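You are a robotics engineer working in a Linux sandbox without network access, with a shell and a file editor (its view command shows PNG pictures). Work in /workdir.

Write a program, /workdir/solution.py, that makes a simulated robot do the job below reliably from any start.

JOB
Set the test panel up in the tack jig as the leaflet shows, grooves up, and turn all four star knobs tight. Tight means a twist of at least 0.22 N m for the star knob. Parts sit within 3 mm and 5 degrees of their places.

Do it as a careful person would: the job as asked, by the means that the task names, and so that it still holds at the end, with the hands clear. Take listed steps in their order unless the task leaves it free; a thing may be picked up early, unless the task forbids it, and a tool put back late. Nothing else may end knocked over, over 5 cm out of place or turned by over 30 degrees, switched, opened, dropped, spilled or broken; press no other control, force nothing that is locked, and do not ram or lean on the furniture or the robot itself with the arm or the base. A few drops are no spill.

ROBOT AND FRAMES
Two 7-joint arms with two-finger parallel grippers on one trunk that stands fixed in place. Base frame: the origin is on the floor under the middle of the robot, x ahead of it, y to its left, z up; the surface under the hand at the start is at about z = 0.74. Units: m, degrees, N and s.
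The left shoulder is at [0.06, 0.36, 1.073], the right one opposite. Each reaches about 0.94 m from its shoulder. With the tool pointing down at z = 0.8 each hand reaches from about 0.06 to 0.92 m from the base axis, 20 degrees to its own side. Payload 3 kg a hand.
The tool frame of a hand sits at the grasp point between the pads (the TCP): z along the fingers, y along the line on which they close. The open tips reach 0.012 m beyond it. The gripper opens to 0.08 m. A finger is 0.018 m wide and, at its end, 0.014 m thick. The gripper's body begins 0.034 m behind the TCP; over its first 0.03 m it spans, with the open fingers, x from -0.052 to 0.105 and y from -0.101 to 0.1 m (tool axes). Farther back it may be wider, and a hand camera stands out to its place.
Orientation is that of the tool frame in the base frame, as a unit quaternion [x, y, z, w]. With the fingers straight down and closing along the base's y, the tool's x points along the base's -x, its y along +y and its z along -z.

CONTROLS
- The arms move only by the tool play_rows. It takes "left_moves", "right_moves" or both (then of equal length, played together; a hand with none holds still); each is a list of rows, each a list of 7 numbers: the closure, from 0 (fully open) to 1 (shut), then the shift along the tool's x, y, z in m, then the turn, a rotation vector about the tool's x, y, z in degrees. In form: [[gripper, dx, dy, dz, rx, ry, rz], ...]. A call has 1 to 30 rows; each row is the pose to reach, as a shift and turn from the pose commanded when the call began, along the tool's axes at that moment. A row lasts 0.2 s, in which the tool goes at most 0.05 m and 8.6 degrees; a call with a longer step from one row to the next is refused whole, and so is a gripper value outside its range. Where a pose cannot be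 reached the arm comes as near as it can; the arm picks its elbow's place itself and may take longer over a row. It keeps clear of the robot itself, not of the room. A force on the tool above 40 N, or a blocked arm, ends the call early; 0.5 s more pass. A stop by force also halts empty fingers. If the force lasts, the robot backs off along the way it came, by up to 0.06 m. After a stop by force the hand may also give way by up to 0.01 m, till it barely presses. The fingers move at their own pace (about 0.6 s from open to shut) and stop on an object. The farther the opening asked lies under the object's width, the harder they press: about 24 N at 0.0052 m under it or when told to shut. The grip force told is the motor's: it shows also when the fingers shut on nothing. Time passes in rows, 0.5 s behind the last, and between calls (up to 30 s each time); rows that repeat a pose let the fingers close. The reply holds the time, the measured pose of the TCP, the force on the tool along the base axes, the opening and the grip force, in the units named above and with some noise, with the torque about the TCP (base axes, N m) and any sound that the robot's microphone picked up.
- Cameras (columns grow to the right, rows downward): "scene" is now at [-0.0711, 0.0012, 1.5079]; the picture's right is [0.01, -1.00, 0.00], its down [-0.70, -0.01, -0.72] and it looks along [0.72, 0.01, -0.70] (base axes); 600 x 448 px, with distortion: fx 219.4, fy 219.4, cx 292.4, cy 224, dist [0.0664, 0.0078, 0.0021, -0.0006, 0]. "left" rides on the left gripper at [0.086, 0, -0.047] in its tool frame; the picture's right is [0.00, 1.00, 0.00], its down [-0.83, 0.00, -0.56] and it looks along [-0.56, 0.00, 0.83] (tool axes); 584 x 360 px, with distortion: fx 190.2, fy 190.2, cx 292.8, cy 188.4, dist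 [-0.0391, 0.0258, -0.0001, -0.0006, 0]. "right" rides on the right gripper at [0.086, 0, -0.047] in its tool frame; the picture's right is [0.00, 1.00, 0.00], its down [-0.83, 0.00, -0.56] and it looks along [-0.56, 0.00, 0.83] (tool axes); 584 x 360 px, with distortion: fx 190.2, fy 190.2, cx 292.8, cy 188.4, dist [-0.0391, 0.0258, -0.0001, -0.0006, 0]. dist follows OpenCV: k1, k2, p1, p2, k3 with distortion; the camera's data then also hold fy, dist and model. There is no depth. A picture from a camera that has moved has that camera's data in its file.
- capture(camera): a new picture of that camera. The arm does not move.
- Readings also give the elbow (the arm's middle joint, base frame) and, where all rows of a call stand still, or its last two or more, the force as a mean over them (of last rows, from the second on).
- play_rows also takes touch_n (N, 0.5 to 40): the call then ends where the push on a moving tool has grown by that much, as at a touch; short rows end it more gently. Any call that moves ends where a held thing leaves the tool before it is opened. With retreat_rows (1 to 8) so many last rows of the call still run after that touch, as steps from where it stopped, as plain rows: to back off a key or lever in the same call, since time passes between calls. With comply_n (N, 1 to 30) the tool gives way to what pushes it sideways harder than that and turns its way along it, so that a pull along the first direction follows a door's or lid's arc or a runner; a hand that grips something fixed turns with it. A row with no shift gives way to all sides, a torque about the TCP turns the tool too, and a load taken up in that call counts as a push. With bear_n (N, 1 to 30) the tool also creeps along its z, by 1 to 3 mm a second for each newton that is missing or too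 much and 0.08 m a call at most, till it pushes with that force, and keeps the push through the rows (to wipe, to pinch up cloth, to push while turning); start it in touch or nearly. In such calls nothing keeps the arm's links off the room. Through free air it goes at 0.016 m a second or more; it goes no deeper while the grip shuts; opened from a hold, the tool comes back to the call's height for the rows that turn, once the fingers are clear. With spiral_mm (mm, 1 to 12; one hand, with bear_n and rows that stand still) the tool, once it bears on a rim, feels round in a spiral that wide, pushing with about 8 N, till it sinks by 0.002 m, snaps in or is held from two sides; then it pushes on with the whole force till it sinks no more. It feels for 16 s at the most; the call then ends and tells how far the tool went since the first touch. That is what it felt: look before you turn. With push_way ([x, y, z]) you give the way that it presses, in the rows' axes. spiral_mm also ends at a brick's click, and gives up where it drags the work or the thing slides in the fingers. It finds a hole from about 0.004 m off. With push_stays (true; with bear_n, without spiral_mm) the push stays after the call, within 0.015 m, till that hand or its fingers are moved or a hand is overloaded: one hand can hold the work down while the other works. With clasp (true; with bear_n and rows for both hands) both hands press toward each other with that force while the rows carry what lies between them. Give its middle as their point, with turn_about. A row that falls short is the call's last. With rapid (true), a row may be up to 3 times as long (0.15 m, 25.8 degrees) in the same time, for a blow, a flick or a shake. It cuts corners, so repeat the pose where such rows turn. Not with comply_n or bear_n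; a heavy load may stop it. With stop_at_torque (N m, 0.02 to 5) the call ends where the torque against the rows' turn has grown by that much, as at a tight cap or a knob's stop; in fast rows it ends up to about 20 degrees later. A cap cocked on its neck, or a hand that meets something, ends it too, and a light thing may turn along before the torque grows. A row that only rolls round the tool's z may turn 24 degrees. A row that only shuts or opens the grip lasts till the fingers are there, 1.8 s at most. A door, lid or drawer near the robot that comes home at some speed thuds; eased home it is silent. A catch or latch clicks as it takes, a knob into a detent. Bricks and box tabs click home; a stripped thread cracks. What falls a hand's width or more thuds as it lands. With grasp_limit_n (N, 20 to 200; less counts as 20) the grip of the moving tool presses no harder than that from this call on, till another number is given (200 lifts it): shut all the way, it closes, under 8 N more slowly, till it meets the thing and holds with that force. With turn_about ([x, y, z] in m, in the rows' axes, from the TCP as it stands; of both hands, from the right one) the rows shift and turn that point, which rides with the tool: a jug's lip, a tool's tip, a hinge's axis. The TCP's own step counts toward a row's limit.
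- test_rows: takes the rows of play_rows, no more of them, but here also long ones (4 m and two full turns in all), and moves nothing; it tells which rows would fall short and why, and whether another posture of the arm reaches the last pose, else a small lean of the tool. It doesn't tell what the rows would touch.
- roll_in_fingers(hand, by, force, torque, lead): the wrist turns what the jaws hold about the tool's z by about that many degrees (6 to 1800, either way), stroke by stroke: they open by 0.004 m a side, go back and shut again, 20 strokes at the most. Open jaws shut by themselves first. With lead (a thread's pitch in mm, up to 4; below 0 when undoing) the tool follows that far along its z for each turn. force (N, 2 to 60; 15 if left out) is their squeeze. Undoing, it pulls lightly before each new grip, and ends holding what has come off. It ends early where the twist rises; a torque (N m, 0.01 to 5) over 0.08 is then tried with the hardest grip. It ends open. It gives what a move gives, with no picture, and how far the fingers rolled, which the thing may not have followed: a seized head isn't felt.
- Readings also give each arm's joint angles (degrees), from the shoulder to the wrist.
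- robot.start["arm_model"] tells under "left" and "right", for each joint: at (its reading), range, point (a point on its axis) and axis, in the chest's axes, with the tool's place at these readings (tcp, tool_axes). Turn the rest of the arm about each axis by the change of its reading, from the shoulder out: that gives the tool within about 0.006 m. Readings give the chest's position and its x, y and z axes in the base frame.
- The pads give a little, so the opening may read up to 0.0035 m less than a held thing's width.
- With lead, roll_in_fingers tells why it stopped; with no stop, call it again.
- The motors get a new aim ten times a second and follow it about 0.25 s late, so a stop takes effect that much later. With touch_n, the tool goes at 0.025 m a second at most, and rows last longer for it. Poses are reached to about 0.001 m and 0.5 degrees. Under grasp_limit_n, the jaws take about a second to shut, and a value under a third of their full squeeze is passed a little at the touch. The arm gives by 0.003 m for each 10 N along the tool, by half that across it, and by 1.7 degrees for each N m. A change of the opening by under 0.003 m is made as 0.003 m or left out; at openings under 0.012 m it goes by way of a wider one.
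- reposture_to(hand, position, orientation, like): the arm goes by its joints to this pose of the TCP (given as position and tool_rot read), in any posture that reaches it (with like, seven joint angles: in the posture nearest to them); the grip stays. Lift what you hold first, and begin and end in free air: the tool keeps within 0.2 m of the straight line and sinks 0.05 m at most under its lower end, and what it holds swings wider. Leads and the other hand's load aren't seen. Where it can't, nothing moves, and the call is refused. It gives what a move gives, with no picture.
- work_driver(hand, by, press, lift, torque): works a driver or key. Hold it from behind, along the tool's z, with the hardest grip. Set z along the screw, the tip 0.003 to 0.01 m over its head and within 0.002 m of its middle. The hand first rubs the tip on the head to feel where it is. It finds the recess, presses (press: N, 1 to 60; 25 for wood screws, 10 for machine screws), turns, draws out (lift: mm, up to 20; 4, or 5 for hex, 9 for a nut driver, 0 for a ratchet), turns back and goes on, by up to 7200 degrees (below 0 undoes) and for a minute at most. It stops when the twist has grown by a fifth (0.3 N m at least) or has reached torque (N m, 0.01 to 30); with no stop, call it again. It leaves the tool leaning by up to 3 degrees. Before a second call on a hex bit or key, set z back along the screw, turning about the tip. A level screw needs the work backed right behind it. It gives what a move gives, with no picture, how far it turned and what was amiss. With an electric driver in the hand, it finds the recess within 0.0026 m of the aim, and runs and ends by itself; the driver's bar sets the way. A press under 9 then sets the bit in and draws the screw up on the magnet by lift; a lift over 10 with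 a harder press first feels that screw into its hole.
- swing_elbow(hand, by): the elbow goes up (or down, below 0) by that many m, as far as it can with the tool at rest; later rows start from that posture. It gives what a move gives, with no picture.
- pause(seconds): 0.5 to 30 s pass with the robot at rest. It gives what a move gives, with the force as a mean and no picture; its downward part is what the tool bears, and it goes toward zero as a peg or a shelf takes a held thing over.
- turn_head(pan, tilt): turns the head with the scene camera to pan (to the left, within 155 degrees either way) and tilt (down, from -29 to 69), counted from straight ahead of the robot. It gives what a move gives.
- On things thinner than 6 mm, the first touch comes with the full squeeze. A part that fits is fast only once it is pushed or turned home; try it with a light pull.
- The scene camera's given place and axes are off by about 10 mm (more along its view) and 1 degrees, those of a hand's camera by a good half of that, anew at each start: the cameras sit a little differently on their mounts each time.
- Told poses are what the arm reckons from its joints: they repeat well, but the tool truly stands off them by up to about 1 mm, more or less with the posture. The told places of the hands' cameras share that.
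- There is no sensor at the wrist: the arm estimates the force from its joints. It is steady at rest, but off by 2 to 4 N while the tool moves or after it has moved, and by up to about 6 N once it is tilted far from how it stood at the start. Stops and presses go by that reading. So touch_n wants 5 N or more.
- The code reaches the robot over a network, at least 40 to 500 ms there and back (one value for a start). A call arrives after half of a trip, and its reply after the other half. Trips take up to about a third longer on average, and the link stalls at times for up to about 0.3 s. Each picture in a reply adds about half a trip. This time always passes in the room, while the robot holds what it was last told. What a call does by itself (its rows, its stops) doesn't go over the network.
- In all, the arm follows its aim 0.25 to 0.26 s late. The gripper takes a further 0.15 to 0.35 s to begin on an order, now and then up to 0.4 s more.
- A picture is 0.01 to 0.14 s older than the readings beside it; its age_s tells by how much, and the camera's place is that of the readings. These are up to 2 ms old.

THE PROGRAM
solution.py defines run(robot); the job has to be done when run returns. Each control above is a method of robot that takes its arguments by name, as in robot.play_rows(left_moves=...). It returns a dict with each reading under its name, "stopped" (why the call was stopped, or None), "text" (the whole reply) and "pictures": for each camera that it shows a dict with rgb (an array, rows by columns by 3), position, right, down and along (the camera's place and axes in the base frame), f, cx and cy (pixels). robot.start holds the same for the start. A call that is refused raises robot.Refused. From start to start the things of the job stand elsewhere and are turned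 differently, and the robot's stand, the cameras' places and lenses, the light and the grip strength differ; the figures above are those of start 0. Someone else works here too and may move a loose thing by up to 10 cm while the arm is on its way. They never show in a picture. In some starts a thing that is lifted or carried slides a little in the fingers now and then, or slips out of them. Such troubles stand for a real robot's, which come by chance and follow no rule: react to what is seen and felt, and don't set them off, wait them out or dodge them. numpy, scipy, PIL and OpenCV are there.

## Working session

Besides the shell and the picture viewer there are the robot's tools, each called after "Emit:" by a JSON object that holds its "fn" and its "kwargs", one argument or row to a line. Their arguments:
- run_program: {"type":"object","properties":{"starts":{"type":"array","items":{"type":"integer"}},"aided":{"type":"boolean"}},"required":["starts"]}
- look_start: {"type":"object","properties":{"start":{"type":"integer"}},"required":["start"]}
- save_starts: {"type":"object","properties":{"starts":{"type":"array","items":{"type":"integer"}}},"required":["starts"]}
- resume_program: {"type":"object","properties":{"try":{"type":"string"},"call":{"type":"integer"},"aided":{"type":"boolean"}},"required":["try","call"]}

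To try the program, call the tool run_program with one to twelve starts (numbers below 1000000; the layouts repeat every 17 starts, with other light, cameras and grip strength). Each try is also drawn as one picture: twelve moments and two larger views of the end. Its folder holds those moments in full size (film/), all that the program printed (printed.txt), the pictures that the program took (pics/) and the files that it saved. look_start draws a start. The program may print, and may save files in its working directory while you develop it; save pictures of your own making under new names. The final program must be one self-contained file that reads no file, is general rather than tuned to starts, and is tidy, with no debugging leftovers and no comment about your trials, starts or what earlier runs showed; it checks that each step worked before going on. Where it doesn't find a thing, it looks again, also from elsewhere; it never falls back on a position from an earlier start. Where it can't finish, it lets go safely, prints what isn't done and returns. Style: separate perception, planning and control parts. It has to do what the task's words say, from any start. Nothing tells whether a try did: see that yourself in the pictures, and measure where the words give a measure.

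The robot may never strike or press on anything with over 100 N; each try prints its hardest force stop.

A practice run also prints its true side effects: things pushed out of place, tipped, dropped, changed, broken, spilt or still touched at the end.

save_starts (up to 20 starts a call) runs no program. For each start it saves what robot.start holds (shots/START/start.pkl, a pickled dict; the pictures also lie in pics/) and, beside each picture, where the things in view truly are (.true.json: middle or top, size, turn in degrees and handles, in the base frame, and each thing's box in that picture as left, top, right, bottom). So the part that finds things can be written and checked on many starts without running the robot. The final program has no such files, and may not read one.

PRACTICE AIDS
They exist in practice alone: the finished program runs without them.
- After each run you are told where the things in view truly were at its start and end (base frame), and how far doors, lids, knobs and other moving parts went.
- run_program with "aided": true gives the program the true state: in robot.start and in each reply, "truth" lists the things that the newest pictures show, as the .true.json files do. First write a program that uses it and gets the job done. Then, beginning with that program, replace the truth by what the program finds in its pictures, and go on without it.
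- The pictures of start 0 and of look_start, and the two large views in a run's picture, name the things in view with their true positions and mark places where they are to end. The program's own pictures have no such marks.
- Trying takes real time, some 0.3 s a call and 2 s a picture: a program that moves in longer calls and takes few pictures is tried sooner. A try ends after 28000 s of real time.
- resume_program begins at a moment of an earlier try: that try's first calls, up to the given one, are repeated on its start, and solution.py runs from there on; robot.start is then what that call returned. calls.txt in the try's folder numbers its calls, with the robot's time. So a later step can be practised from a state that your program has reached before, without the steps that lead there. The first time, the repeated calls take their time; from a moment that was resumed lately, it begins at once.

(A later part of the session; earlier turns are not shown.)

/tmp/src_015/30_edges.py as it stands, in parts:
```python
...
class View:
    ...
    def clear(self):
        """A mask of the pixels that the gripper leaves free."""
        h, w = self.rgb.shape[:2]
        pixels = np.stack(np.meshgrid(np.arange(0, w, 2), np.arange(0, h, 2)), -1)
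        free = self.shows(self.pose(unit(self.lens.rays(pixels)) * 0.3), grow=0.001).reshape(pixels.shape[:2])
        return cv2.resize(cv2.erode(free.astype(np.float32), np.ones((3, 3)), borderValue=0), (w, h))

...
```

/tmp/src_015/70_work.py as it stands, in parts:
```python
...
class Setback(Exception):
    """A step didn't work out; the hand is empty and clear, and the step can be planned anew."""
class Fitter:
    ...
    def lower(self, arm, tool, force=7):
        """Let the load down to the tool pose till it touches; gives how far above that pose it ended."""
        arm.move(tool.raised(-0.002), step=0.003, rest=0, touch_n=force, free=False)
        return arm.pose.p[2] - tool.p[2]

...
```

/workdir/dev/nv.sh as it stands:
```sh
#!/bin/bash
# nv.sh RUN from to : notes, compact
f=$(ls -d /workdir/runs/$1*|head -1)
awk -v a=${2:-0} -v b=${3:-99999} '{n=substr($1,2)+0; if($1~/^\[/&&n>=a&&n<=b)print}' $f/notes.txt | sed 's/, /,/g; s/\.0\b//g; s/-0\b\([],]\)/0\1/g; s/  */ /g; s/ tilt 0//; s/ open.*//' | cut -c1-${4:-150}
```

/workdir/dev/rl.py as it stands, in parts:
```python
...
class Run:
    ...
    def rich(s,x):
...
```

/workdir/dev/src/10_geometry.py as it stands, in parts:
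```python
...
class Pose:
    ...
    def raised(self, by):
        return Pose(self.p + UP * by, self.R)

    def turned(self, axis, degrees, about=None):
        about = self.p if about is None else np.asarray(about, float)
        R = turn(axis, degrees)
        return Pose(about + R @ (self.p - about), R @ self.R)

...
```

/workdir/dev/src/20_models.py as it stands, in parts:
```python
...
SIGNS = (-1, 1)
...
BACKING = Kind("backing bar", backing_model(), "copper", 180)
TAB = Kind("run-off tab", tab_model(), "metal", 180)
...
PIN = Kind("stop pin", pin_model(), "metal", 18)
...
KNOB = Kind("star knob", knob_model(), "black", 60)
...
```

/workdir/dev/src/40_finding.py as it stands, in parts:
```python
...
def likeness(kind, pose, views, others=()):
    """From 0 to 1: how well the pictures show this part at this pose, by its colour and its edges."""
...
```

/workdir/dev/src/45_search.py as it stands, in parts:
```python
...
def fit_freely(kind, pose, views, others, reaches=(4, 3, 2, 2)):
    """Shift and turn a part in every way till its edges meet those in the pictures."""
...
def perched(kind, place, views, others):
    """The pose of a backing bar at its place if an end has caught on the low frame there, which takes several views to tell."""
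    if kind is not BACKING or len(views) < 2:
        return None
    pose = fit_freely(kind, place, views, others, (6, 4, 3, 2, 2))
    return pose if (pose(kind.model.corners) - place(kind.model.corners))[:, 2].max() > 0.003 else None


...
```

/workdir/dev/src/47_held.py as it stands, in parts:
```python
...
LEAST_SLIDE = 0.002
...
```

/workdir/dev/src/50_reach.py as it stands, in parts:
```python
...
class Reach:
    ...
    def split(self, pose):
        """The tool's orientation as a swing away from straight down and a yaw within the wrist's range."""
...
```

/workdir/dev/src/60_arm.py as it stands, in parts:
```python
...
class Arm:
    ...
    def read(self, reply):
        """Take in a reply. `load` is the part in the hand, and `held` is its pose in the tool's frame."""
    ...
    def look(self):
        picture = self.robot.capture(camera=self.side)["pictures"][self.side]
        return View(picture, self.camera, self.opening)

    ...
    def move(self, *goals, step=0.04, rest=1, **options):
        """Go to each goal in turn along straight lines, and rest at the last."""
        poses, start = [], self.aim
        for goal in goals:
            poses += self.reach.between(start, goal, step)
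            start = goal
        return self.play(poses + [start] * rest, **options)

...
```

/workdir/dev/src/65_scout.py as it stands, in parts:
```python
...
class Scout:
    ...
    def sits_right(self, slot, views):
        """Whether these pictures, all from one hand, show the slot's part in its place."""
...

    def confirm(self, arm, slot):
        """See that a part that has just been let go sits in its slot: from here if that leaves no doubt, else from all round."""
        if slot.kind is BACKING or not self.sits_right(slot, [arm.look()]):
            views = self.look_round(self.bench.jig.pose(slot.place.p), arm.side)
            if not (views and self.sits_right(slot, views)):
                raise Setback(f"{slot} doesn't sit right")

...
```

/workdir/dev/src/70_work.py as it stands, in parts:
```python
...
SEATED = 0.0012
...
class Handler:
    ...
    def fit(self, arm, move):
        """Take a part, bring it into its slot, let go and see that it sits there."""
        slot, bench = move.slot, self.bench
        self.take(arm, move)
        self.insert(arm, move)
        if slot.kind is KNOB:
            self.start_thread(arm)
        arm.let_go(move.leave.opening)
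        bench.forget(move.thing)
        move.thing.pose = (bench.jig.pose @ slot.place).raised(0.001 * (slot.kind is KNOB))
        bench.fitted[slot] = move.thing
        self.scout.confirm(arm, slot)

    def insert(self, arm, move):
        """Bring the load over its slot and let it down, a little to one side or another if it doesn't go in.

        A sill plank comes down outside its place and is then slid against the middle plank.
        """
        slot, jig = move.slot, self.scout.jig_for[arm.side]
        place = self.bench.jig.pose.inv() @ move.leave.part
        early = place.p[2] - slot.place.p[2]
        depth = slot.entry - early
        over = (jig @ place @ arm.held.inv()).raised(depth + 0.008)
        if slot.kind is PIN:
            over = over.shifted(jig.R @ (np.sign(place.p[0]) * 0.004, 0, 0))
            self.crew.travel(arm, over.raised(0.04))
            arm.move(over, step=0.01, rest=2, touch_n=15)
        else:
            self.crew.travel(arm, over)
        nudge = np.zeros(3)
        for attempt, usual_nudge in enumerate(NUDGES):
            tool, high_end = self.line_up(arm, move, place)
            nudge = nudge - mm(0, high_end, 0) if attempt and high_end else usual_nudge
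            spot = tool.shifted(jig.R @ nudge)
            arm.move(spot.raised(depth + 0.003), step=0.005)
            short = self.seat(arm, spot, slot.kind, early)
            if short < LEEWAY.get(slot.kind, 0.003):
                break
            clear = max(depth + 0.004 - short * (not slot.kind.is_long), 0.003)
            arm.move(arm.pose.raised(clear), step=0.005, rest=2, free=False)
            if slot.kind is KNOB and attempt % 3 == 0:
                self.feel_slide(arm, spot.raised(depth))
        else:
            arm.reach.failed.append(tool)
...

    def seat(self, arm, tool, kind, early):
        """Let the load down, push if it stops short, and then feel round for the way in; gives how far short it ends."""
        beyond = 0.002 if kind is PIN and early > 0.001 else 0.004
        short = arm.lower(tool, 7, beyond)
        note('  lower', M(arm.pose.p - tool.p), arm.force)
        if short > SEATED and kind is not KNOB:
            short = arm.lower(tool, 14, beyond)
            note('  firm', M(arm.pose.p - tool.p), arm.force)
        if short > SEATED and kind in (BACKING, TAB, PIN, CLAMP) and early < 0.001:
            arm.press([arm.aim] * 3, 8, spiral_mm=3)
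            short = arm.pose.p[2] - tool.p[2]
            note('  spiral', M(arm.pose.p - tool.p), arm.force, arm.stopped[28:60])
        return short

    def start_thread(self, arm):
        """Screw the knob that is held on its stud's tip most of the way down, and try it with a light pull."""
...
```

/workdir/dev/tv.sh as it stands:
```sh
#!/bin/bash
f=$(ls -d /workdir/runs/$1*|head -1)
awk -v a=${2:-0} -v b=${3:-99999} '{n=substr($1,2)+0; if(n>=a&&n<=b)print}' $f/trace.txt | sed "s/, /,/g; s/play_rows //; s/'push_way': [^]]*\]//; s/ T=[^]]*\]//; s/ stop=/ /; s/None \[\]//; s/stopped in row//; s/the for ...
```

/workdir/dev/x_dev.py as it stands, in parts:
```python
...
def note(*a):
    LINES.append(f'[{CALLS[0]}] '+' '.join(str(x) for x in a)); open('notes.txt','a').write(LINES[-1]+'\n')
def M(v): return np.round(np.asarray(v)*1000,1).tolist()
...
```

```bash
cd /workdir/dev; sed -n 140,275p src/40_finding.py; sed -n 95,203p src/30_edges.py
```

```text
def telling_edges(kind, pose, view, others):
    """Bright metal mirrors the table in its sides, so only its top shows well; other parts show by their outline."""
    if kind.colour == "metal":
        return EdgeSet(view, kind.model, pose, others, top_edges)
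    return EdgeSet(view, kind.model, pose, others, rim_only=True)


def fit_upright(kind, pose, views, others=(), by_colour=True):
    """Slide and turn an upright part till its edges meet those in the pictures, at first perhaps by its colour."""
    x = np.zeros(4)
    views = [v for v in views if v.frames(pose(kind.model.cloud)).mean() > 0.3]
    for reach in ((9, 5, 3, 2) if by_colour else (6, 4, 3, 2)) if views else ():
        sets = [telling_edges(kind, nudged(pose, x), view, others) for view in views]
        sets = [e.search_colour(reach, kind.colour) if by_colour and reach > 3 else e.search(reach) for e in sets]
        x, _ = robust_fit(lambda v: np.concatenate([e.misfit(nudged(pose, v)) for e in sets]),
                          np.concatenate([e.weight for e in sets]), x, (0.01, 0.01, 1e-5, 0.2), max(reach / 4, 0.5), 2)
    pose = nudged(pose, x)
    return Thing(kind, pose, likeness(kind, pose, views, others))


def top_points(kind, pose):
    points, normals = kind.model.skin
    ups = normals @ pose.R[2]
    return pose(points[ups > ups.max() - 0.2])


def likeness(kind, pose, views, others=()):
    """From 0 to 1: how well the pictures show this part at this pose, by its colour and its edges."""
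    tops = top_points(kind, pose)
    fills, edges = [], []
    for view in views:
        seen = view.shows(tops, [(kind.model, pose), *others])
        if seen.mean() > 0.25:
            fills.append(view.sample(view.project(tops[seen]), view.colours[kind.colour]))
            e = telling_edges(kind, pose, view, others).search(2.5, floor=3.0)
            edges.append(e.weight * np.exp(-0.5 * (e.offset / 0.9) ** 2))
    if not edges or not len(np.concatenate(edges)):
        return 0.0
    return float(ramp(np.concatenate(fills).mean(), 0.2, 0.8) * np.concatenate(edges).mean())


def refit(kind, pose, views, others):
    """An upright part that should be about at this pose, as the pictures show it."""
    return max((fit_upright(kind, pose, views, others, by_colour) for by_colour in (True, False)), key=lambda fit: fit.score)


def is_in_sight(thing, views, others):
    """Whether at least two pictures show most of the thing's top from close by."""
    tops = top_points(thing.kind, thing.pose)
    return sum((view.shows(tops, [thing.body, *others]) & (np.linalg.norm(tops - view.pose.p, axis=1) < 0.3)).mean() > 0.6
               for view in views) >= 2


def is_gone(thing, view, others):
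    """Whether the picture plainly shows bare table where the thing should be."""
    tops = top_points(thing.kind, thing.pose)
    seen = view.shows(tops, [thing.body, *others]) & (np.linalg.norm(tops - view.pose.p, axis=1) < 0.35)
    return seen.mean() > 0.5 and view.sample(view.project(tops[seen]), view.colours["table"]).mean() > 0.45


def guesses(kind, top, table_z, count, taken):
    """Rough poses at which the map shows something like this part's top."""
    half, height, foot = kind.half, kind.height, table_z
    yaws = np.arange(0, 180, 3 if kind.is_long else 15)
    if kind in (MIDDLE, SILL):
        half, height = (0.024, 0.080), 0.027
    elif kind is KNOB:
        half, yaws = (0.015, 0.015), (0,)
    elif kind is PIN:
        half, yaws, foot = (0.009, 0.009), (0,), table_z + RACK_FLOOR
    return [pose.raised(-height) for pose in top.rectangles(kind.colour, foot + height, half, yaws, count, taken, 0.2)]


def best_fit(kinds, guess, views, others):
    """The likeliest part near a rough pose, among these kinds and the turns that look alike from afar."""
    fits = []
    for kind in kinds:
        plank = kind in (MIDDLE, SILL)
        for angle, step in itertools.product({SILL: (0, 180), TAB: (0, 90), KNOB: (0, 20, 40)}.get(kind, (0,)),
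                                             (-0.006, 0, 0.006) if plank else (0,)):
            fits.append(fit_upright(kind, guess @ Pose.flat(step, 0, 0, angle), views, others, by_colour=not plank))
    return max(fits, key=lambda thing: thing.score)


def overlap(a, b):
    return (a.kind.model.distance(a.pose.inv()(b.pose(b.kind.model.cloud))) < -0.003).any()


def stands_alone(thing, views, known):
    """From 0 to 1: whether there is table top round the part, and its looks aren't just those of a known thing."""
    (a, b), steps = thing.kind.half + 0.010, np.linspace(-1, 1, 12)
    ring = thing.pose([point for t in steps for s in SIGNS for point in ((s * a, t * b, 0), (t * a, s * b, 0))])
    tops = top_points(thing.kind, thing.pose)[::3]
    grey = [other.body for other in known if other.kind.colour in ("metal", "black", "dark")]
    around, fresh = [], []
    for view in views:
        spots = ring[view.shows(ring, [thing.body, *(other.body for other in known)])]
        around += list(view.sample(view.project(spots), view.colours["table"] + view.colours["yellow"]))
        behind = view.ground(view.project(tops), thing.pose.p[2])
        if view.shows(tops).mean() > 0.5:
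            fresh.append(view.shows(behind, grey).mean())
    return float(ramp(np.mean(around or [1]), 0.3, 0.6) * ramp(max(fresh, default=0), 0.2, 0.6))


def find_parts(top, table_z, wanted, known=(), least=0.35):
    """Upright parts on the table: up to wanted[kind] of each kind, apart from the known things."""
    found = []
    for group in ((CLAMP, BACKING), (MIDDLE, SILL), (KNOB, TAB, PIN), (RACK,)):
        taken, fits = [*known, *found], []
        others = [thing.body for thing in taken]
        for kinds in [group] if SILL in group else [(kind,) for kind in group]:
            count = sum(wanted.get(kind, 0) for kind in kinds)
            apart = [thing for thing in taken if {thing.kind, kinds[0]} != {PIN, RACK}]
            for guess in guesses(kinds[0], top, table_z, count + 5, apart) if count else ():
                near = sorted(top.views, key=lambda view: np.linalg.norm(view.pose.p - guess.p))[:4]
                if stands_alone(Thing(kinds[0], guess), near, apart) > 0.2:
                    fits.append(best_fit(kinds, guess, near, others))
                    fits[-1].score *= stands_alone(fits[-1], near, apart)
        for thing in sorted(fits, key=lambda thing: -thing.score):
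            room = sum(other.kind is thing.kind for other in found) < wanted.get(thing.kind, 0)
            clash = any(overlap(other, thing) for other in (*known, *found) if {thing.kind, other.kind} != {PIN, RACK})
            if room and thing.score > least and not clash:
                found.append(thing)
    return found


def fit_jig(jig, view, others):
    """The jig's pose as this one picture shows it, which takes out the arm's own error at this place."""
    x = np.zeros(4)
    for reach in (5, 3, 2):
        edges = EdgeSet(view, JIG.model, nudged(jig, x), others, jig_edges).search(reach, JIG_POLARITY)
        x, _ = robust_fit(lambda v: edges.misfit(nudged(jig, v)), 0.3 * edges.weight, x,
                          (0.001, 0.001, 0.0003, 0.01), max(reach / 4, 0.5), 2)
    return nudged(jig, x)
                "table": ramp(np.abs(blue), 0.20, 0.10) * ramp(np.abs(red), 0.14, 0.07) * ramp(light, -1.0, -0.7)}

    @cached_property
    def clear(self):
        """A mask of the pixels that the gripper leaves free."""
        h, w = self.rgb.shape[:2]
        pixels = np.stack(np.meshgrid(np.arange(0, w, 2), np.arange(0, h, 2)), -1)
        free = self.shows(self.pose(unit(self.lens.rays(pixels)) * 0.3), grow=0.001).reshape(pixels.shape[:2])
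        return cv2.resize(cv2.erode(free.astype(np.float32), np.ones((3, 3)), borderValue=0), (w, h))

    def sample(self, pixels, image=None):
        image = self.smooth if image is None else image
        shape = pixels.shape[:-1]
        flat = pixels.reshape(-1, 2).astype(np.float32)
        padded = np.zeros((-(-len(flat) // 256) * 256 + 256, 2), np.float32)
        padded[:len(flat)] = flat
        values = cv2.remap(image, padded.reshape(-1, 256, 2), None, cv2.INTER_LINEAR, borderMode=cv2.BORDER_REPLICATE)
        return values.reshape(-1, *image.shape[2:])[:len(flat)].reshape(*shape, *image.shape[2:])


class EdgeSet:
    """The visible edge points of a posed model in one view, and the picture edges found next to them."""

    STEP = 0.5

    def __init__(self, view, model, pose, others=(), choose=None, rim_only=False):
        self.view, self.model = view, model
        points = pose(model.points)
        to_eye = unit(view.pose.p - points)
        facing_upper = ((model.upper @ pose.R.T) * to_eye).sum(1)
        facing_lower = ((model.lower @ pose.R.T) * to_eye).sum(1)
        outline = facing_upper * facing_lower < 0
        usable = outline | (model.sharp & (np.maximum(facing_upper, facing_lower) > 0))
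        if choose is not None:
            usable &= choose(model, facing_upper, facing_lower)
        index = np.flatnonzero(usable)
        index = index[view.shows(points[index], [(model, pose), *others])]
        pixels = view.project(points[index])
        along = view.project(points[index] + 0.001 * model.tangents[index] @ pose.R.T) - pixels
        long_enough = np.linalg.norm(along, axis=1) > 0.15
        self.index, self.pixels, self.along = index[long_enough], pixels[long_enough], unit(along[long_enough])
        self.local = model.points[self.index]
        self.normal = self.along[:, ::-1] * (1, -1)
        front = np.where((facing_upper > 0)[:, None], model.upper, model.lower)[self.index]
        back = np.where((facing_upper > 0)[:, None], model.lower, model.upper)[self.index]
        outward = unit(back - front * (back * front).sum(1, keepdims=True)) @ pose.R.T
        away = view.project(points[self.index] + 0.001 * outward) - self.pixels
        self.normal *= np.where((away * self.normal).sum(1) < 0, -1, 1)[:, None]
        if rim_only and len(self.index):
            beside = view.pose(unit(view.lens.rays(self.pixels + 2 * self.normal)) * 2.0)
            rim = ~model.hides(pose, view.pose.p, beside) | (model.tags[self.index] == "hole")
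            self.index, self.pixels, self.along, self.normal, self.local = (
                values[rim] for values in (self.index, self.pixels, self.along, self.normal, self.local))

    def profiles(self, reach, image=None):
        """Picture values across each edge point, from inside the face outward."""
        offsets = np.arange(-reach - 1, reach + 1.01, self.STEP)
        spots = (self.pixels[:, None, None] + offsets[None, :, None, None] * self.normal[:, None, None]
                 + np.array([-1.0, 0.0, 1.0])[None, None, :, None] * self.along[:, None, None])
        return offsets, self.view.sample(spots, image).mean(2)

    def search(self, reach, polarity=None, floor=3.0):
        """Find the edge near each point. Polarity is +1 for a face brighter than its outside, -1 for darker."""
        offsets, values = self.profiles(reach)
        change = values[:, 2:] - values[:, :-2]
        grey = change.mean(2)
        strength = np.sqrt(grey ** 2 + 4 * ((change - grey[..., None]) ** 2).mean(2))
        if polarity is not None:
            sign = polarity[self.index][:, None]
            strength = np.where(sign == 0, strength, np.maximum(-sign * grey, 0))
        return self._take_peaks(offsets[1:-1], strength, reach, floor)

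    def search_colour(self, reach, colour):
        """Find, near each point, where this colour ends."""
        offsets, values = self.profiles(reach + 1, self.view.colours[colour])
        return self._take_peaks(offsets[3:-3], np.maximum(values[:, :-6] - values[:, 6:], 0), reach, 0.15)

    def _take_peaks(self, offsets, strength, reach, floor):
        inner = strength[:, 1:-1]
        peak = (inner >= strength[:, :-2]) & (inner > strength[:, 2:])
        merit = np.where(peak, np.sqrt(inner), 0) * np.exp(-0.5 * (offsets[1:-1] / (0.7 * reach)) ** 2)
        best = merit.argmax(1) + 1
        rows = np.arange(len(best))
        a, b, c = strength[rows, best - 1], strength[rows, best], strength[rows, best + 1]
        fraction = np.clip(0.5 * (a - c) / np.minimum(a - 2 * b + c, -1e-6), -0.5, 0.5)
        self.offset = offsets[best] + fraction * self.STEP
        self.found = self.pixels + self.offset[:, None] * self.normal
        self.weight = np.where(merit.max(1, initial=0) > 0, np.clip((b - floor) / (3 * floor), 0, 1), 0)
        return self

    def misfit(self, pose, camera=None):
        """Pixels from the model's edges at this pose to the edges that were found."""
        return ((self.view.project(pose(self.local), camera) - self.found) * self.normal).sum(1)

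    def matched(self, within=1.0):
        return (np.abs(self.offset) < within) & (self.weight > 0.1)


def robust_fit(misfit, weight, start, spread, scale, rounds=3):
    """Gauss-Newton with Cauchy weights; the parameters are drawn toward zero with the given spreads."""
    x = np.array(start, float)
    for _ in range(rounds):
        r = misfit(x)
        J = np.column_stack([(misfit(x + step) - r) / 1e-5 for step in np.eye(len(x)) * 1e-5])
        w = weight / (1 + (r / scale) ** 2) / max(scale, 1.0) ** 2
        prior = 1 / np.asarray(spread, float) ** 2
        information = J.T @ (J * w[:, None]) + np.diag(prior)
        x -= np.linalg.solve(information, J.T @ (w * r) + prior * x)
    return x, information
```

```bash
cd /workdir/dev; cat > t_perch.py <<'EOF'
from rl import *
import sys
def multi(kind,place,views,others):
    starts=[place]+[place.turned(place.R@ax,s*12,place(kind.middle)).raised(0.0025) for ax in ((1,0,0),(0,1,0)) for s in SIGNS]
    poses=[fit_freely(kind,p,views,others,(6,4,3,2,2)) for p in starts]
    sc=[likeness(kind,p,views,others) for p in poses]
    i=int(np.argmax(sc)); return poses[i],sc[i],sc[0]
rows=[]
for name in sys.argv[1:]:
  for d in sorted(glob.glob(f'/workdir/runs/{name}*')):
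    if not os.path.exists(d+'/log.pkl'): continue
    r=Run(d.split('/')[-1]); out=[]
    for f,n,a,k,res,t in r.log:
        if f=='fit_upright' and a[0][1]=='run-off tab' and len(a[2])>1 and len(a)>4 and a[4] is False:
            a=r.rich(a); res=r.rich(res)
            kind,place,views,others=a[:4]
            pose,sc,s0=multi(kind,place,views,others)
            rise=(pose(kind.model.corners)-place(kind.model.corners))[:,2].max()
            tt=[x for x in (t or []) if x['name']==kind.name and np.linalg.norm(np.array(x['centre'])-place(kind.middle))<.012]
            T=tt[0]['tilt'] if tt else -1
            rows.append((d.split('/')[-1],n,round(res.score,2),round(sc,2),round(rise*1000,1),round(pose.tilt),T))
            r.v.clear()
    del r
good=[x for x in rows if x[-1] in(0,1)]
print(len(good),'rise',np.percentile([x[4] for x in good],[50,90,99,100]),'tilt',np.percentile([x[5] for x in good],[50,90,99,100]),'score',np.percentile([x[2] for x in good],[0,1,3,10]))
for x in rows:
    if x[-1]>1 or x[4]>2.2 or x[5]>4 or x[2]<.55: print(x)
EOF
time python t_perch.py 030_ 035_ 037_
```

```text
250 rise [0.6   1.2   1.651 2.2  ] tilt [1. 2. 3. 4.] score [0.54  0.58  0.62  0.669]
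('030_start50', 88, 0.17, 0.25, np.float64(8.4), 14, 104)
('037_start62', 117, 0.47, 0.65, np.float64(6.9), 15, 14)
('037_start62', 377, 0.54, 0.54, np.float64(0.4), 1, 0)
('037_start62', 512, 0.39, 0.52, np.float64(9.1), 17, 14)
real	1m55.564s
user	1m53.595s
sys	0m1.552s
```

```bash
cd /workdir/dev; ./tv.sh 037_start62 92 108 175; grep -n "entry" src/*.py | head -20
```

```text
[92] t=205.1 left n=8 {'touch_n': 7} p=[777.5,146.6,808.5] F=[-0.9,-0.8,2.6] open=0.0288 grip=43.4 j=[-4,55,26,82,-36,41,-143]  5 (left): touch
[93] t=206.9 left n=8 {'touch_n': 14} p=[776.7,146.4,808.5] F=[-0.7,-0.4,3.1] open=0.0288 grip=43.0 j=[-4,55,26,82,-36,41,-143]  6 (left): touch
[94] t=224.1 left n=3 {'bear_n': 8,,'spiral_mm': 3} p=[777.0,145.9,808.5] F=[2.6,2.2,8.7] open=0.0288 grip=43.3 j=[-3,54,26,83,-36,41,-141] 
[95] t=225.2 left n=3 p=[775.9,145.6,808.5] F=[-0.9,-0.6,4.4] open=0.0288 grip=42.8 j=[-4,54,26,83,-36,41,-143] 
[97] t=227.1 left n=5 p=[776.4,145.9,808.4] F=[-1.3,-0.1,15.9] open=0.0288 grip=42.6 j=[-4,55,27,83,-36,41,-144] 
[98] t=228.5 left n=7 {'touch_n': 7} p=[777.4,146.3,808.0] F=[-1.3,-1.1,2.9] open=0.0291 grip=43.3 j=[-4,55,27,82,-36,41,-145]  4 (left): touch
[99] t=230.5 left n=8 {'touch_n': 14} p=[778.6,146.1,807.7] F=[0.1,-0.9,1.6] open=0.0291 grip=43.1 j=[-4,55,26,82,-36,40,-144]  7 (left): touch
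[100] t=247.6 left n=3 {'bear_n': 8,,'spiral_mm': 3} p=[779.4,145.8,806.9] F=[-0.7,3.0,8.3] open=0.0291 grip=42.8 j=[-3,55,26,82,-36,41,-144] 
[101] t=248.8 left n=3 p=[779.2,146.0,807.1] F=[1.2,1.6,3.6] open=0.0291 grip=43.2 j=[-4,55,26,82,-36,41,-144] 
[103] t=250.1 left n=2 p=[775.7,145.6,808.7] F=[-0.4,1.7,-0.6] open=0.0291 grip=42.6 j=[-3,54,26,83,-36,41,-143] 
[104] t=251.7 left n=5 {'touch_n': 7} p=[777.1,145.6,807.5] F=[0.9,3.1,0.8] open=0.0291 grip=43.0 j=[-3,55,26,82,-36,41,-143]  5 (left): touch
[105] t=253.1 left n=4 {'touch_n': 14} p=[776.9,145.5,807.4] F=[0.8,4.1,10.4] open=0.0291 grip=42.7 j=[-4,55,26,83,-36,40,-143] 
[106] t=270.0 left n=3 {'bear_n': 8,,'spiral_mm': 3} p=[778.7,148.3,807.5] F=[-3.2,0.3,9.9] open=0.0291 grip=43.2 j=[-6,55,27,83,-35,39,-145] 
[107] t=271.8 left n=2 p=[778.7,148.7,807.5] F=[-0.4,-0.2,2.1] open=0.0353 grip=0.0 j=[-5,55,27,83,-35,39,-145] 
[108] t=273.8 left n=7 p=[778.0,149.5,862.7] F=[-0.6,0.3,1.2] open=0.0353 grip=0.0 j=[-7,49,30,85,-33,43,-145] 
src/10_geometry.py:132:    def entry(self, eye, ways, grow=0.0):
src/10_geometry.py:231:                reach[in_line[near]] = np.minimum(reach[in_line[near]], solid.entry(eye, ways[near], grow))
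src/52_plan.py:10:    """A part's place in the jig. It first meets the jig or its neighbours `entry` metres above that place."""
src/52_plan.py:13:    entry: float
src/70_work.py:151:        depth = slot.entry - early
```

```bash
cd /workdir/dev; cat src/52_plan.py
```

```text
# ======================================================================
# Planning: the leaflet's steps, grips and clear ways
# ======================================================================

AWKWARD = 20.0


@dataclass(eq=False)
class Slot:
    """A part's place in the jig. It first meets the jig or its neighbours `entry` metres above that place."""
    kind: Kind
    place: Pose
    entry: float
    where: str

    def __str__(self):
        return f"the {self.where}{self.kind.name}"


def leaflet():
    """The slots in the order of the leaflet's steps; within a step, those that the right arm can't reach come first."""
    depths, ends = {1: "far ", -1: "near "}, {1: "left ", -1: "right "}
    corners = [(a, b, depths[a] + ends[b]) for b in (1, -1) for a in (1, -1)]
    return [
        *(Slot(BACKING, Pose((a * 0.027, 0, 0)), 0.005, depths[a]) for a in (1, -1)),
        *(Slot(TAB, Pose((a * 0.022, b * 0.096, 0)), 0.005, where) for a, b, where in corners),
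        Slot(MIDDLE, Pose((0, 0, 0.015)), 0.022, ""),
        *(Slot(SILL, Pose.flat(a * 0.0475, 0, 0.015, 90 - 90 * a), 0.022, depths[a]) for a in (-1, 1)),
        *(Slot(PIN, Pose((a * HOLE_X, b * HOLE_Y, -0.016)), 0.016, where) for a, b, where in corners),
        *(Slot(CLAMP, Pose((a * STUD_X, 0, 0.053)), 0.022, depths[a]) for a in (1, -1)),
        *(Slot(KNOB, Pose((a * STUD_X, b * STUD_Y, 0.065)), 0.010, where) for a, b, where in corners),
    ]


@dataclass(eq=False)
class Grip:
    """A way to hold a part: the tool's pose in the part's frame, and the width between the pads."""
    tool: Pose
    width: float
    cost: float


def grip_at(kind, x, y, tip, top, yaw, lean, width, cost):
    """Pads closing along `yaw` on faces that end at height `top`, with their lowest corner at height `tip`."""
    sin, cos = np.sin(np.radians(lean)), np.cos(np.radians(lean))
    height = tip + 0.012 * cos + 0.009 * abs(sin)
    patch = np.stack(np.meshgrid(np.linspace(-0.009, 0.009, 19), [0], np.linspace(-0.007, 0.012, 20)), -1).reshape(-1, 3)
    patch = hand_pose((0, 0, height), yaw, lean)(patch)
    centre = patch[patch[:, 2] < top].mean(0)
    tool = hand_pose((x - centre[0], y - centre[1], height), yaw, lean)
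    part = tool.inv()(kind.model.cloud)
    gap = min(solid.distance(part).min() for solid in gripper_model(round(width, 3)).solids if solid.tag == "body")
    return Grip(tool, width, cost) if gap > 0.003 else None


@lru_cache(maxsize=None)
def grips(kind):
    """The grips worth trying on this kind of part. A lean below zero lifts the camera, which shows the work best."""
    if kind.is_long:
        x, tip, top, width = {BACKING: (0, 2.5, 15, 18), MIDDLE: (0, 2.5, 11, 54), SILL: (14, 24, 38, 22), CLAMP: (0, 2, 12, 22)}[kind]
        best = -22 if kind is CLAMP else -10
        rows = [(x, y, tip, top, yaw, lean, width, (y / 15) ** 2 + ((lean - best) / 20) ** 2)
                for y in (0, -10, 10, -20, 20) for lean in (18, 10, 0, -10, -16, -22, -28, -34)
                for yaw in ((90, -90) if kind is SILL else (90,))]
    elif kind is TAB:
        rows = [(0, 0, tip, 37, yaw, lean, width, ((tip - 22) / 8) ** 2 + ((lean + 10) / 20) ** 2)
                for tip in (19, 22, 25, 28) for lean in (20, 10, 0, -10, -20) for yaw, width in ((0, 30), (90, 26))]
    elif kind is PIN:
        rows = [(x, 0, tip, 49, 0, lean, 22, ((tip - 35) / 5) ** 2 + ((lean + 10) / 25) ** 2 + (x / 3) ** 2)
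                for tip in (35, 38, 41, 43, 45) for lean in (12, 0, -8, -14, -20, -24) for x in ((0, -1.5, -3) if lean < -10 else (0,))]
    else:
        rows = [(0, 0, 13, 26, 0, lean, 34, (lean / 15) ** 2 + AWKWARD * (abs(lean) > 10)) for lean in (0, -8, -12, -16, -20, 8, 12)]
    made = [grip_at(kind, *mm(x, y, tip, top), yaw, lean, width * MM, cost) for x, y, tip, top, yaw, lean, width, cost in rows]
    return [grip for grip in made if grip]


@lru_cache(maxsize=None)
def pinches(kind):
    """Grips from all round, for a part that may lie any way. Each closes along one of the part's axes, through a point."""
    X, Y, Z = 0, 1, 2
    lines = {TAB: [(X, 26, (0, y, z)) for y in (0, 4) for z in (18, 25, 11)] + [(Y, 30, (x, 0, z)) for x in (0, 4) for z in (18, 25, 11)]
             + [(Z, 37, (0, 0, 18.5))],
             PIN: [(X, 22, (0, 0, z)) for z in (32, 24, 40)] + [(Z, 51, (x, 0, 25.5)) for x in (0, 5)],
             KNOB: [(axis, width, (0, 0, z)) for axis, width in ((Y, 34), (X, 40)) for z in (18, 22)]
             + [(X, 18, (0, 0, 3)), (Z, 26, (0, 0, 13))],
             BACKING: [(axis, width, (0, y, 7.5)) for axis, width in ((X, 18), (Z, 15)) for y in (0, -20, 20)],
             CLAMP: [(axis, width, (0, y, 6)) for axis, width in ((X, 22), (Z, 12)) for y in (0, -20, 20)],
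             MIDDLE: [(axis, width, (x, y, z)) for axis, width, x, z in ((X, 54, 0, 6), (X, 44, 0, 18), (Z, 22, 12, 11)) for y in (0, -20, 20)],
             SILL: [(axis, width, (x, y, z)) for y in (0, -20, 20) for axis, width, x, z
                    in ((X, 22, 14, 29), (X, 50, 0, 16), (Z, 38, 14, 19), (Z, 22, -12, 11))]}[kind]
    made = []
    for (axis, width, point), angle, depth, sign in itertools.product(lines, range(0, 360, 5), (2.5, 5.5, 8.5), SIGNS):
        across = sign * np.eye(3)[axis]
        ahead = turn(across, angle) @ np.roll(across, 1)
        tool = Pose(mm(*point) - depth * MM * ahead, np.column_stack([np.cross(across, ahead), across, ahead]))
        made.append(Grip(tool, width * MM, np.sum((tool((0, 0, 0.0025)) - kind.middle) ** 2) / 0.02 ** 2 + (depth - 2.5) / 8))
    return made + grips(kind)


def slants(grip, poses, table_z):
    """The (pose, cost) options, best first, among these poses of a part at which this grip keeps the hand off the table."""
    options = []
    for pose in poses:
        across, ahead = pose.R[2] @ grip.tool.R[:, 1:]
        if ahead < -0.55 and abs(across) < 0.42:
            gap = (pose @ grip.tool)(gripper_model(round(grip.width + 0.012, 3)).corners)[:, 2].min() - table_z
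            if gap > 0.0015:
                options.append((pose, 2 * (1 - ahead ** 2) + 20 * across ** 2 + ramp(gap, 0.005, 0.0015)))
    return sorted(options, key=lambda option: option[1])


def releases(kind, rest):
    """The (poses, cost) from which a part settles into this rest: as it is or, if it is steady there, a little tipped."""
    steady = kind in (TAB, KNOB) or kind is PIN and 45 < rest.tilt < 135
    tipped = [rest.turned(axis, angle) for axis in np.eye(3)[:2] for angle in (-15, -10, 10, 15)] if steady else []
    tipped = [pose.raised(-pose(kind.model.corners)[:, 2].min()) for pose in tipped]
    return [([pose @ symmetry for pose in poses for symmetry in kind.symmetries], cost) for poses, cost in (([rest], 0), (tipped, 1))]


def resting_yaws(kind, lying):
    """The yaws at which to put a part down. On its side it is to lie crosswise, as the hand leans best to the left or right."""
    if kind.is_long:
        return 0, 180
    top = np.degrees(np.arctan2(lying.R[1, 2], lying.R[0, 2]))
    return np.array([60, 90, 120, -60, -90, -120]) - top if 30 < lying.tilt < 150 else np.arange(0, 360, 30)


@lru_cache(maxsize=None)
def presses(kind):
    """Ways to set both finger tips on a long part, one behind the other along it; off its middle they reach it from farther."""
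    spots = {SILL: ((14, 38), (7, 38), (-13, 22)), MIDDLE: ((0, 22), (10, 22), (-10, 22)),
             BACKING: ((6, 15), (-6, 15)), CLAMP: ((0, 12), (4, 12), (-4, 12))}[kind]
    made = []
    for yaw, lean, (x, z), end in itertools.product((0, 180), (0, -12, -24, -30, -35, -40, -44, -48, 12, 24, 30, 34), spots, (0, -1, 1)):
        tool, aside = hand_pose((0, 0, 0), yaw, lean), ((x, z) != spots[0]) + abs(end)
        spot = mm(x, 0, z) + (0, end * (kind.half[1] - 0.05), 0)
        tool = tool.shifted(spot - tool((0.009 * np.sign(lean), 0, 0.012)))
        if (lean <= -35 or not aside) and kind.model.distance(tool(gripper_model(0.06).cloud)).min() > -0.0005:
            made.append(Grip(tool, 0.06, (lean / 30) ** 2 + (lean > 0) + 2 * aside + (z < kind.height)))
    return sorted(made, key=lambda press: press.cost)


def toppling_presses(kind, pose, ahead):
    """Ways to set both finger tips on the leading upper edge of a long part; none if a pull there would only slide it."""
    centre, corners = pose(kind.middle), pose(kind.model.corners)
    forward, heights = (corners - centre) @ ahead, corners[:, 2] - corners[:, 2].min()
    top, foot = forward[heights > heights.max() - 0.001], forward[heights < 0.001]
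    if heights.max() < max(0.75 * np.ptp(forward), 3 * (foot.max() - top.max())):
        return []
    spot = np.append((centre + ahead * (top.max() - 0.003))[:2], corners[:, 2].max())
    tools = [(hand_pose((0, 0, 0), np.degrees(np.arctan2(ahead[1], ahead[0])), lean), -0.009 if lean < 0 else 0.009)
             for lean in (-35, -30, -40, 0, 8, 16) if lean >= 0 or 0.006 < np.ptp(top) < 0.02]
    return [Grip(pose.inv() @ tool.shifted(spot - tool((edge, 0, 0.012))), 0.06, 0.0) for tool, edge in tools]


def resting_presses(kind, pose, ahead):
    """Ways to set the shut finger tips on the top of a part, for a slide this way."""
    points = pose(kind.model.cloud)
    top = points[points[:, 2] > points[:, 2].max() - 0.0008]
    spot = top[np.linalg.norm(top - top.mean(0), axis=1).argmin()]
    tools = [(hand_pose((0, 0, 0), np.degrees(np.arctan2(ahead[1], ahead[0])) + 90 + yaw, lean), 0.009 * np.sign(lean))
             for lean in (0, -15, 15, -30) for yaw in (0, 180, 30, 210, -30, 150, 60, 240, -60, 120, 90, 270)]
    return [Grip(pose.inv() @ tool.shifted(spot - tool((edge, 0, 0.012))), 0.0, 0.0) for tool, edge in tools]


class Obstacles:
    """The surfaces of the things on the table, as points."""

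    def __init__(self, things, table_z):
        self.table_z = table_z
        self.points = np.vstack([thing.pose(thing.kind.model.cloud) for thing in things])
        self.points = self.points[self.points[:, 2] > table_z + 0.001]

    def near(self, point, radius):
        return self.points[(np.abs(self.points[:, 0] - point[0]) < radius) & (np.abs(self.points[:, 1] - point[1]) < radius)]

    def clearance(self, tool, opening):
        """The least gap between the hand and the things; what lies lower than the finger tips doesn't count."""
        model, points = gripper_model(round(opening, 3)), self.near(tool((0, 0, -0.08)), 0.17)
        bottom = tool(model.corners)[:, 2].min()
        local = tool.inv()(points[points[:, 2] > bottom - 0.001])
        gaps = [0.05]
        for solid in model.solids:
            close = local[(np.abs(local - solid.centre) < solid.extent + 0.012).all(1)]
            gaps.append(solid.distance(close).min(initial=0.05) - (0.001 if solid.tag == "body" else 0))
        return min(gaps) if bottom > self.table_z else -1.0

    @cached_property
    def relief(self):
        """The greatest height within about a centimetre, on a grid of 5 mm."""
        heights = np.full((300, 400), self.table_z, np.float32)
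        np.maximum.at(heights, self.cell(self.points), self.points[:, 2])
        return cv2.dilate(heights, np.ones((5, 5)))

    @staticmethod
    def cell(points):
        return np.clip(points[..., 0] * 200, 0, 299).astype(int), np.clip(points[..., 1] * 200 + 200, 0, 399).astype(int)

    def route(self, reach, start, goal, body, margin, detours=(), peril=lambda spots, fall: 0.0):
        """Waypoints of the way, straight or by a detour's places, on which the body clears everything and hangs lowest."""
        count = int((np.linalg.norm(goal.p - start.p) + 0.2 * bool(detours)) / 0.007 + reach.turning(start, goal) / 5) + 3
        steps = np.arange(count)
        turns = np.array([tool.R for tool in reach.blend(start, goal, steps / (count - 1))])
        bodies, ways = (body @ turns.transpose(0, 2, 1)).astype(np.float32), []
        for places in [(), *detours]:
            corners = np.array([start.p, *places, goal.p])[:, :2]
            along = np.append(0, np.cumsum(np.linalg.norm(np.diff(corners, axis=0), axis=1) + 1e-6))
            bends = np.rint(along / along[-1] * (count - 1)).astype(int)
            if np.diff(bends).min() < 2 or along[-1] > 0.009 * count:
                continue
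            spots = np.column_stack([np.interp(steps, bends, corners[:, k]) for k in (0, 1)])
            turned = np.minimum(steps * (count - 1) // bends[max(len(places), 1)], count - 1)
            below = self.relief[self.cell(bodies[turned, :, :2] + spots[:, None].astype(np.float32))]
            heights = np.maximum((below - bodies[turned, :, 2]).max(1) + margin, min(start.p[2], goal.p[2]))
            heights[[0, -1]] = np.maximum(heights[[0, -1]], (start.p[2], goal.p[2]))
            stops = sorted({a + i for a, b in zip(bends, bends[1:]) for i in taut_string(heights[a:b + 1])})
            path = np.column_stack([spots, np.interp(steps, stops, heights[stops])])
            fall = path[:, 2] + bodies[turned, :, 2].min(1) - self.table_z
            lengths = np.linalg.norm(np.gradient(path, axis=0), axis=1) + 0.03 * np.isin(steps, stops)
            cost = lengths @ ((fall + 0.01) * (1 + peril(spots, fall)))
            ways.append((cost, bool(places), [Pose(path[i], turns[turned[i]]) for i in stops]))
        tools = next(tools for _, bent, tools in sorted(ways, key=lambda way: way[0]) if not bent or all(map(reach.allows, tools)))
        return [reach.drawn_in(tool, reach.LEAST_SPARE - 0.001) for tool in tools]


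def taut_string(heights):
    """The indices at which a string drawn tight over these evenly spaced heights bends, with its two ends."""
    excess = heights - np.linspace(heights[0], heights[-1], len(heights))
    bend = int(excess.argmax())
    if excess[bend] < 0.001:
        return [0, len(heights) - 1]
    return taut_string(heights[:bend + 1]) + [bend + i for i in taut_string(heights[bend:])[1:]]


@dataclass(eq=False)
class Stand:
    """Where the tool stands to take or leave a part, and how wide it opens there."""
    part: Pose
    tool: Pose
    opening: float
    cost: float


def best_stand(reach, grip, options, obstacles, gaps, rise):
    """The cheapest of the (part pose, cost) options at which the arm can hold this grip, and also `rise` above it."""
    best, ranked = None, []
    for part, cost in options:
        tool = part @ grip.tool
        if reach.allows(tool) and reach.spare(tool.raised(rise)) > reach.LEAST_SPARE:
            ranked.append((cost + reach.effort(tool), part, tool))
    for cost, part, tool in sorted(ranked, key=lambda row: row[0]):
        for gap in gaps:
            least = cost + (gaps[0] - gap) * 100
            if best is None or least < best.cost:
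                opening = min(grip.width + 2 * gap, MAX_OPENING)
                clearance = obstacles.clearance(tool, opening)
                total = least + 2 * ramp(clearance, 0.006, 0.001) ** 2
                if clearance > 0.001 and (best is None or total < best.cost):
                    best = Stand(part, tool, opening, total)
    return best
```

```bash
cd /workdir/dev; python - <<'EOF'
import re
p='src/70_work.py'; s=open(p).read()
s=s.replace("""        self.insert(arm, move)
        if slot.kind is KNOB:
            self.start_thread(arm)
""","""        self.insert(arm, move)
        as_planned = arm.pose.p[2] - move.leave.tool.p[2] < LEAST_SLIDE
        if slot.kind is KNOB:
            self.start_thread(arm)
""")
s=s.replace("self.scout.confirm(arm, slot)","self.scout.confirm(arm, slot, as_planned and slot.kind is not BACKING)")
s=s.replace(".raised(depth + 0.008)",".raised(depth + 0.012)")
s=s.replace("short = self.seat(arm, spot, slot.kind, early)","short = self.seat(arm, spot, move, early)")
s=s.replace('''    def seat(self, arm, tool, kind, early):
        """Let the load down, push if it stops short, and then feel round for the way in; gives how far short it ends."""
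        beyond = 0.002 if kind is PIN and early > 0.001 else 0.004
        short = arm.lower(tool, 7, beyond)
        note('  lower', M(arm.pose.p - tool.p), arm.force)
''','''    def seat(self, arm, tool, move, early):
        """Let the load down, push if it stops short, and then feel round for the way in; gives how far short it ends.

        A tab that hangs low in the fingers isn't pushed, as it would tip over.
        """
        kind = move.slot.kind
        beyond = 0.002 if kind is PIN and early > 0.001 else 0.004
        short = arm.lower(tool, 7, beyond)
        note('  lower', M(arm.pose.p - tool.p), arm.force)
        if short > SEATED and kind is TAB and arm.pose.p[2] - move.leave.tool.p[2] > move.slot.entry + 0.0035:
            raise Setback(f"the {kind.name} has slid down in the fingers")
''')
open(p,'w').write(s)
p='src/65_scout.py'; s=open(p).read()
s=s.replace('''    def confirm(self, arm, slot):
        """See that a part that has just been let go sits in its slot: from here if that leaves no doubt, else from all round."""
        if slot.kind is BACKING or not self.sits_right(slot, [arm.look()]):
''','''    def confirm(self, arm, slot, one_look_may_do):
        """See that a part that has just been let go sits in its slot: from here if that leaves no doubt, else from all round."""
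        if not (one_look_may_do and self.sits_right(slot, [arm.look()])):
''')
open(p,'w').write(s)
p='src/45_search.py'; s=open(p).read()
s=s.replace('''    """The pose of a backing bar at its place if an end has caught on the low frame there, which takes several views to tell."""
    if kind is not BACKING or len(views) < 2:
        return None
    pose = fit_freely(kind, place, views, others, (6, 4, 3, 2, 2))
''','''    """The pose of a backing bar or tab at its place if an edge has caught on the low frame there; it takes several views to tell."""
    if kind not in (BACKING, TAB) or len(views) < 2:
        return None
    tipped = [place.turned(axis, sign * 12, place(kind.middle)).raised(0.0025) for axis in place.R.T[:2] for sign in SIGNS if kind is TAB]
    poses = [fit_freely(kind, start, views, others, (6, 4, 3, 2, 2)) for start in (place, *tipped)]
    pose = max(poses, key=lambda pose: likeness(kind, pose, views, others))
''')
open(p,'w').write(s)
EOF
grep -n "came off" /workdir/runs/03*/notes.txt | cut -c1-120; ./nv.sh 037_start62 400 470 160
```

```text
/workdir/runs/030_start52/notes.txt:176:[450] SETBACK the star knob came off its stud
/workdir/runs/032_start53/notes.txt:349:[801] SETBACK the star knob came off its stud
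/workdir/runs/037_start62/notes.txt:187:[464] SETBACK the star knob came off its stud
[402] dragged 0.63 [2,1.2,0] [0,0,-0.8]
[402] FIT the near clamp bar right 0.7 [0,0.8,15.4] lean 10 t=953
[405] sight 0.94 [0.1,0.8,0] [0,0,-0.2] true [0.4,0,0.7] yaw 0.9
[413] slide 4.2 0.6
[413] held [-0.7,0.2,4.1] [-0.1,0,0.3] true [0.4,-0.1,1.6] yaw 0.8
[415] lower [0,0.3,22.2] [-1.4 -0.1 -2.6]
[416] firm [0.3,0.3,22.2] [ 0.4 0.2 -1.6]
[417] spiral [0,-2,-0.6] [-1.8 -1. -1.3] ): it sank and bears again,or i
[420] sits the near clamp bar 1 0.94 [0.3,-0.9,0] [0,0,0.2] true [0.5,0,0] yaw 0
[420] FIT the far left star knob left 0.2 [0,0,25] lean 0 t=995
[423] sight 0.7 [0.3,-0.2,0] [0,0,0.2] true [38.4,-54.7,0.7] yaw 11.3
[430] slide 0
[430] held [0,0,0] [0,0,0] true [-179.8,-311.9,-102.9] yaw 14.3
[432] lower [-0.7,-1.4,1.5] [-1. -1.2 2.1]
[435] felt 4.6
[437] slide -2
[437] held [0,0,0] [0,0,0] true [-185.2,-316.1,-99.7] yaw 14.1
[439] lower [-0.5,-2.3,-1.1] [ 0.2 -1.4 2.1]
[440] roll 1060 [0.3,-0.3,-3.5]
[442] roll 1800 [0.3,-0.6,-6.9]
[445] pull 0.1 [0.5 0.4 2.1] 0.0336
[449] sits the far left star knob 1 0.66 [-0.3,0,0] [0,0,-1] true [-179.5,-310,-85] yaw 14
[449] FIT the near left star knob left 0.2 [0,0,25] lean 0 t=1182
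[451] sight 0.68 [1,0,0] [0,0,0.6] true [-1.1,0,0.7] yaw 29.4
[457] slide -2
[457] held [0,0,0] [0,0,0] true [0.2,-0.6,1.4] yaw 29.4
[459] lower [-0.4,-2.2,-0.9] [-0.4 -4. -0.7]
[460] roll 170 the grip shut on nothing [-0.2,4.4,0.9]
[464] SETBACK the star knob came off its stud
```

```bash
cd /workdir/dev; ./nv.sh 030_start52 440 452 140; ./tv.sh 030_start52 443 447 150; ./nv.sh 032_start53 785 802 140; ./tv.sh 032_start53 794 798 150;  ./tv.sh 037_start62 455 461 150; cat t_st.py
```

```text
[441] felt 4.4
[443] slide 3
[443] held [0,0,3] [0,0,0] true [127.9,198.3,-9.2] yaw 29
[445] lower [0.7,-0.1,0.3] [-1. 0.4 -1. ]
[446] roll 150 the grip shut on nothing [0,1,-3.6]
[450] SETBACK the star knob came off its stud
[444] t=1393.8 right n=2 p=[693.6,-50.0,876.6] F=[-2.0,-0.3,-3.0] open=0.0334 grip=40.7 j=[16,41,12,89,-10,51,-28] 
[445] t=1395.8 right n=6 {'touch_n': 7} p=[694.0,-49.6,872.4] F=[-1.0,0.4,-1.0] open=0.0334 grip=40.9 j=[16,41,12,89,-10,51,-28]  6 (right): touch
[446] t=1420.2 roll_in_fingers right n=0 {'hand': 'right','by': 1800.0,'force': 15,'torque': 0.35,'lead': 1.25} p=[694.0,-48.6,868.8] F=[-1.1,-1.8,-0.
[447] t=1421.2 right n=2 p=[694.0,-48.6,868.8] F=[-0.8,-1.8,-0.6] open=0.0 grip=0.0 j=[12,43,18,88,-15,52,-55] 
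[785] DROP star knob [815.6,-49.9,868.8] 0.0334
[785] SHORT regripped [-0.1,0,-0.1] 0
[787] slide 10
[787] held [1.4,0,9.9] [0,0,0] true [0.7,200,-7] yaw 28.8
[789] lower [0.1,-0.3,1.6] [ 1.5 4. -1. ]
[792] felt 2.5
[794] slide -2
[794] held [0,0,0] [0,0,0] true [1,194.2,-13.2] yaw 29.3
[796] lower [0,-0.2,0.8] [ 2.2 3.5 -2.6]
[797] roll 60 the grip shut on nothing [-0.4,0.6,4.1]
[801] SETBACK the star knob came off its stud
[795] t=2276.6 right n=2 p=[815.5,-48.1,876.4] F=[2.0,3.1,-2.2] open=0.0333 grip=37.9 j=[26,63,-5,51,1,60,23] 
[796] t=2278.6 right n=6 {'touch_n': 7} p=[815.2,-48.5,871.5] F=[2.2,3.5,-2.6] open=0.0333 grip=37.9 j=[26,63,-5,51,1,59,23]  6 (right): touch
[797] t=2300.7 roll_in_fingers right n=0 {'hand': 'right','by': 1800.0,'force': 15,'torque': 0.35,'lead': 1.25} p=[814.8,-47.9,875.6] F=[1.4,3.4,-2.0]
[798] t=2301.8 right n=2 p=[814.9,-48.0,875.6] F=[1.3,3.4,-2.1] open=0.0 grip=29.3 j=[16,63,13,51,-18,60,-90] 
[455] t=1193.4 left n=5 p=[637.7,-160.1,784.6] F=[0.0,1.9,2.0] open=0.0339 grip=43.2 j=[36,66,11,57,-12,58,-29] 
[456] t=1199.5 left n=26 p=[693.9,151.7,867.8] F=[-2.0,1.7,2.1] open=0.0339 grip=42.7 j=[11,35,8,100,-6,46,-38] 
[458] t=1200.8 left n=2 p=[693.9,151.6,862.4] F=[1.1,1.5,2.0] open=0.0339 grip=43.4 j=[11,36,8,100,-6,45,-38] 
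[459] t=1202.4 left n=6 {'touch_n': 7} p=[693.7,149.8,856.8] F=[-0.4,-4.0,-0.7] open=0.0339 grip=43.1 j=[11,36,8,100,-6,44,-38]  6 (left): touch
[460] t=1227.3 roll_in_fingers left n=0 {'hand': 'left','by': 1800.0,'force': 15,'torque': 0.35,'lead': 1.25} p=[693.5,154.2,857.7] F=[0.5,-1.0,3.3] o
[461] t=1228.2 left n=2 p=[693.5,154.2,857.6] F=[0.4,-1.0,3.3] open=0.0 grip=12.1 j=[12,36,7,100,-6,44,-29] 
import glob,re,numpy as np
K=[];T=[];S=[]
for f in sorted(glob.glob('/workdir/runs/0[23]*/notes.txt')):
    run=f.split('/')[-2]; L=open(f).read().split('\n'); cur=None
    if int(run[:3])<22: continue
    for i,l in enumerate(L):
        m=re.search(r'FIT (.*?) (left|right) [\d.]+ \[',l)
        if m: cur=m.group(1); n=0
        m=re.search(r' lower (\[.*?\]) \[(.*?)\]',l)
        if m and cur:
            v=eval(m.group(1)); n+=1
            if 'knob' in cur and i+1<len(L) and ' roll ' in L[i+1]:
                out='OFF' if any('came off' in x for x in L[i+1:i+5]) else 'ok'
                K.append((round(np.hypot(*v[:2]),1),v,out,run,l.split()[0],cur[4:-10],L[i+1][-28:]))
            lim={'tab':8,'bar':8 if 'back' in cur else 25,'pin':19,'ank':25}.get(cur[-3:],99)
            if v[2]>lim: S.append((cur[-12:],v[2],n,run,l.split()[0]))
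        m=re.search(r'sits (.*tab) (\d) ([\d.]+) (\[.*?\]) \[.*?\] true (\[.*?\]) yaw \S+ tilt (\d+)',l)
        if m:
            t=eval(m.group(5)); T.append((int(m.group(2))>1,abs(t[2]+.5)<1.1 and np.hypot(*t[:2])<2.1 and int(m.group(6))<3,float(m.group(3)),round(np.linalg.norm(eval(m.group(4))),1),t,m.group(6),run,l.split()[0]))
K.sort(reverse=True); print(len(K),'knobs; off:',sum(k[2]=='OFF' for k in K)); [print(*k) for k in K[:10]]; [print(*k) for k in K if k[2]=='OFF']
print(*S,sep='\n')
for multi in (0,1):
    G=[t for t in T if t[0]==multi and t[1]]; print('multi',multi,len(G),np.percentile([g[2] for g in G],[0,1,3,10,50]),np.percentile([g[3] for g in G],[50,90,97,99,100]))
    print(*[t[2:] for t in T if t[0]==multi and not t[1] and t[2]>0.3 and np.linalg.norm(t[4])<20],sep='\n')
```

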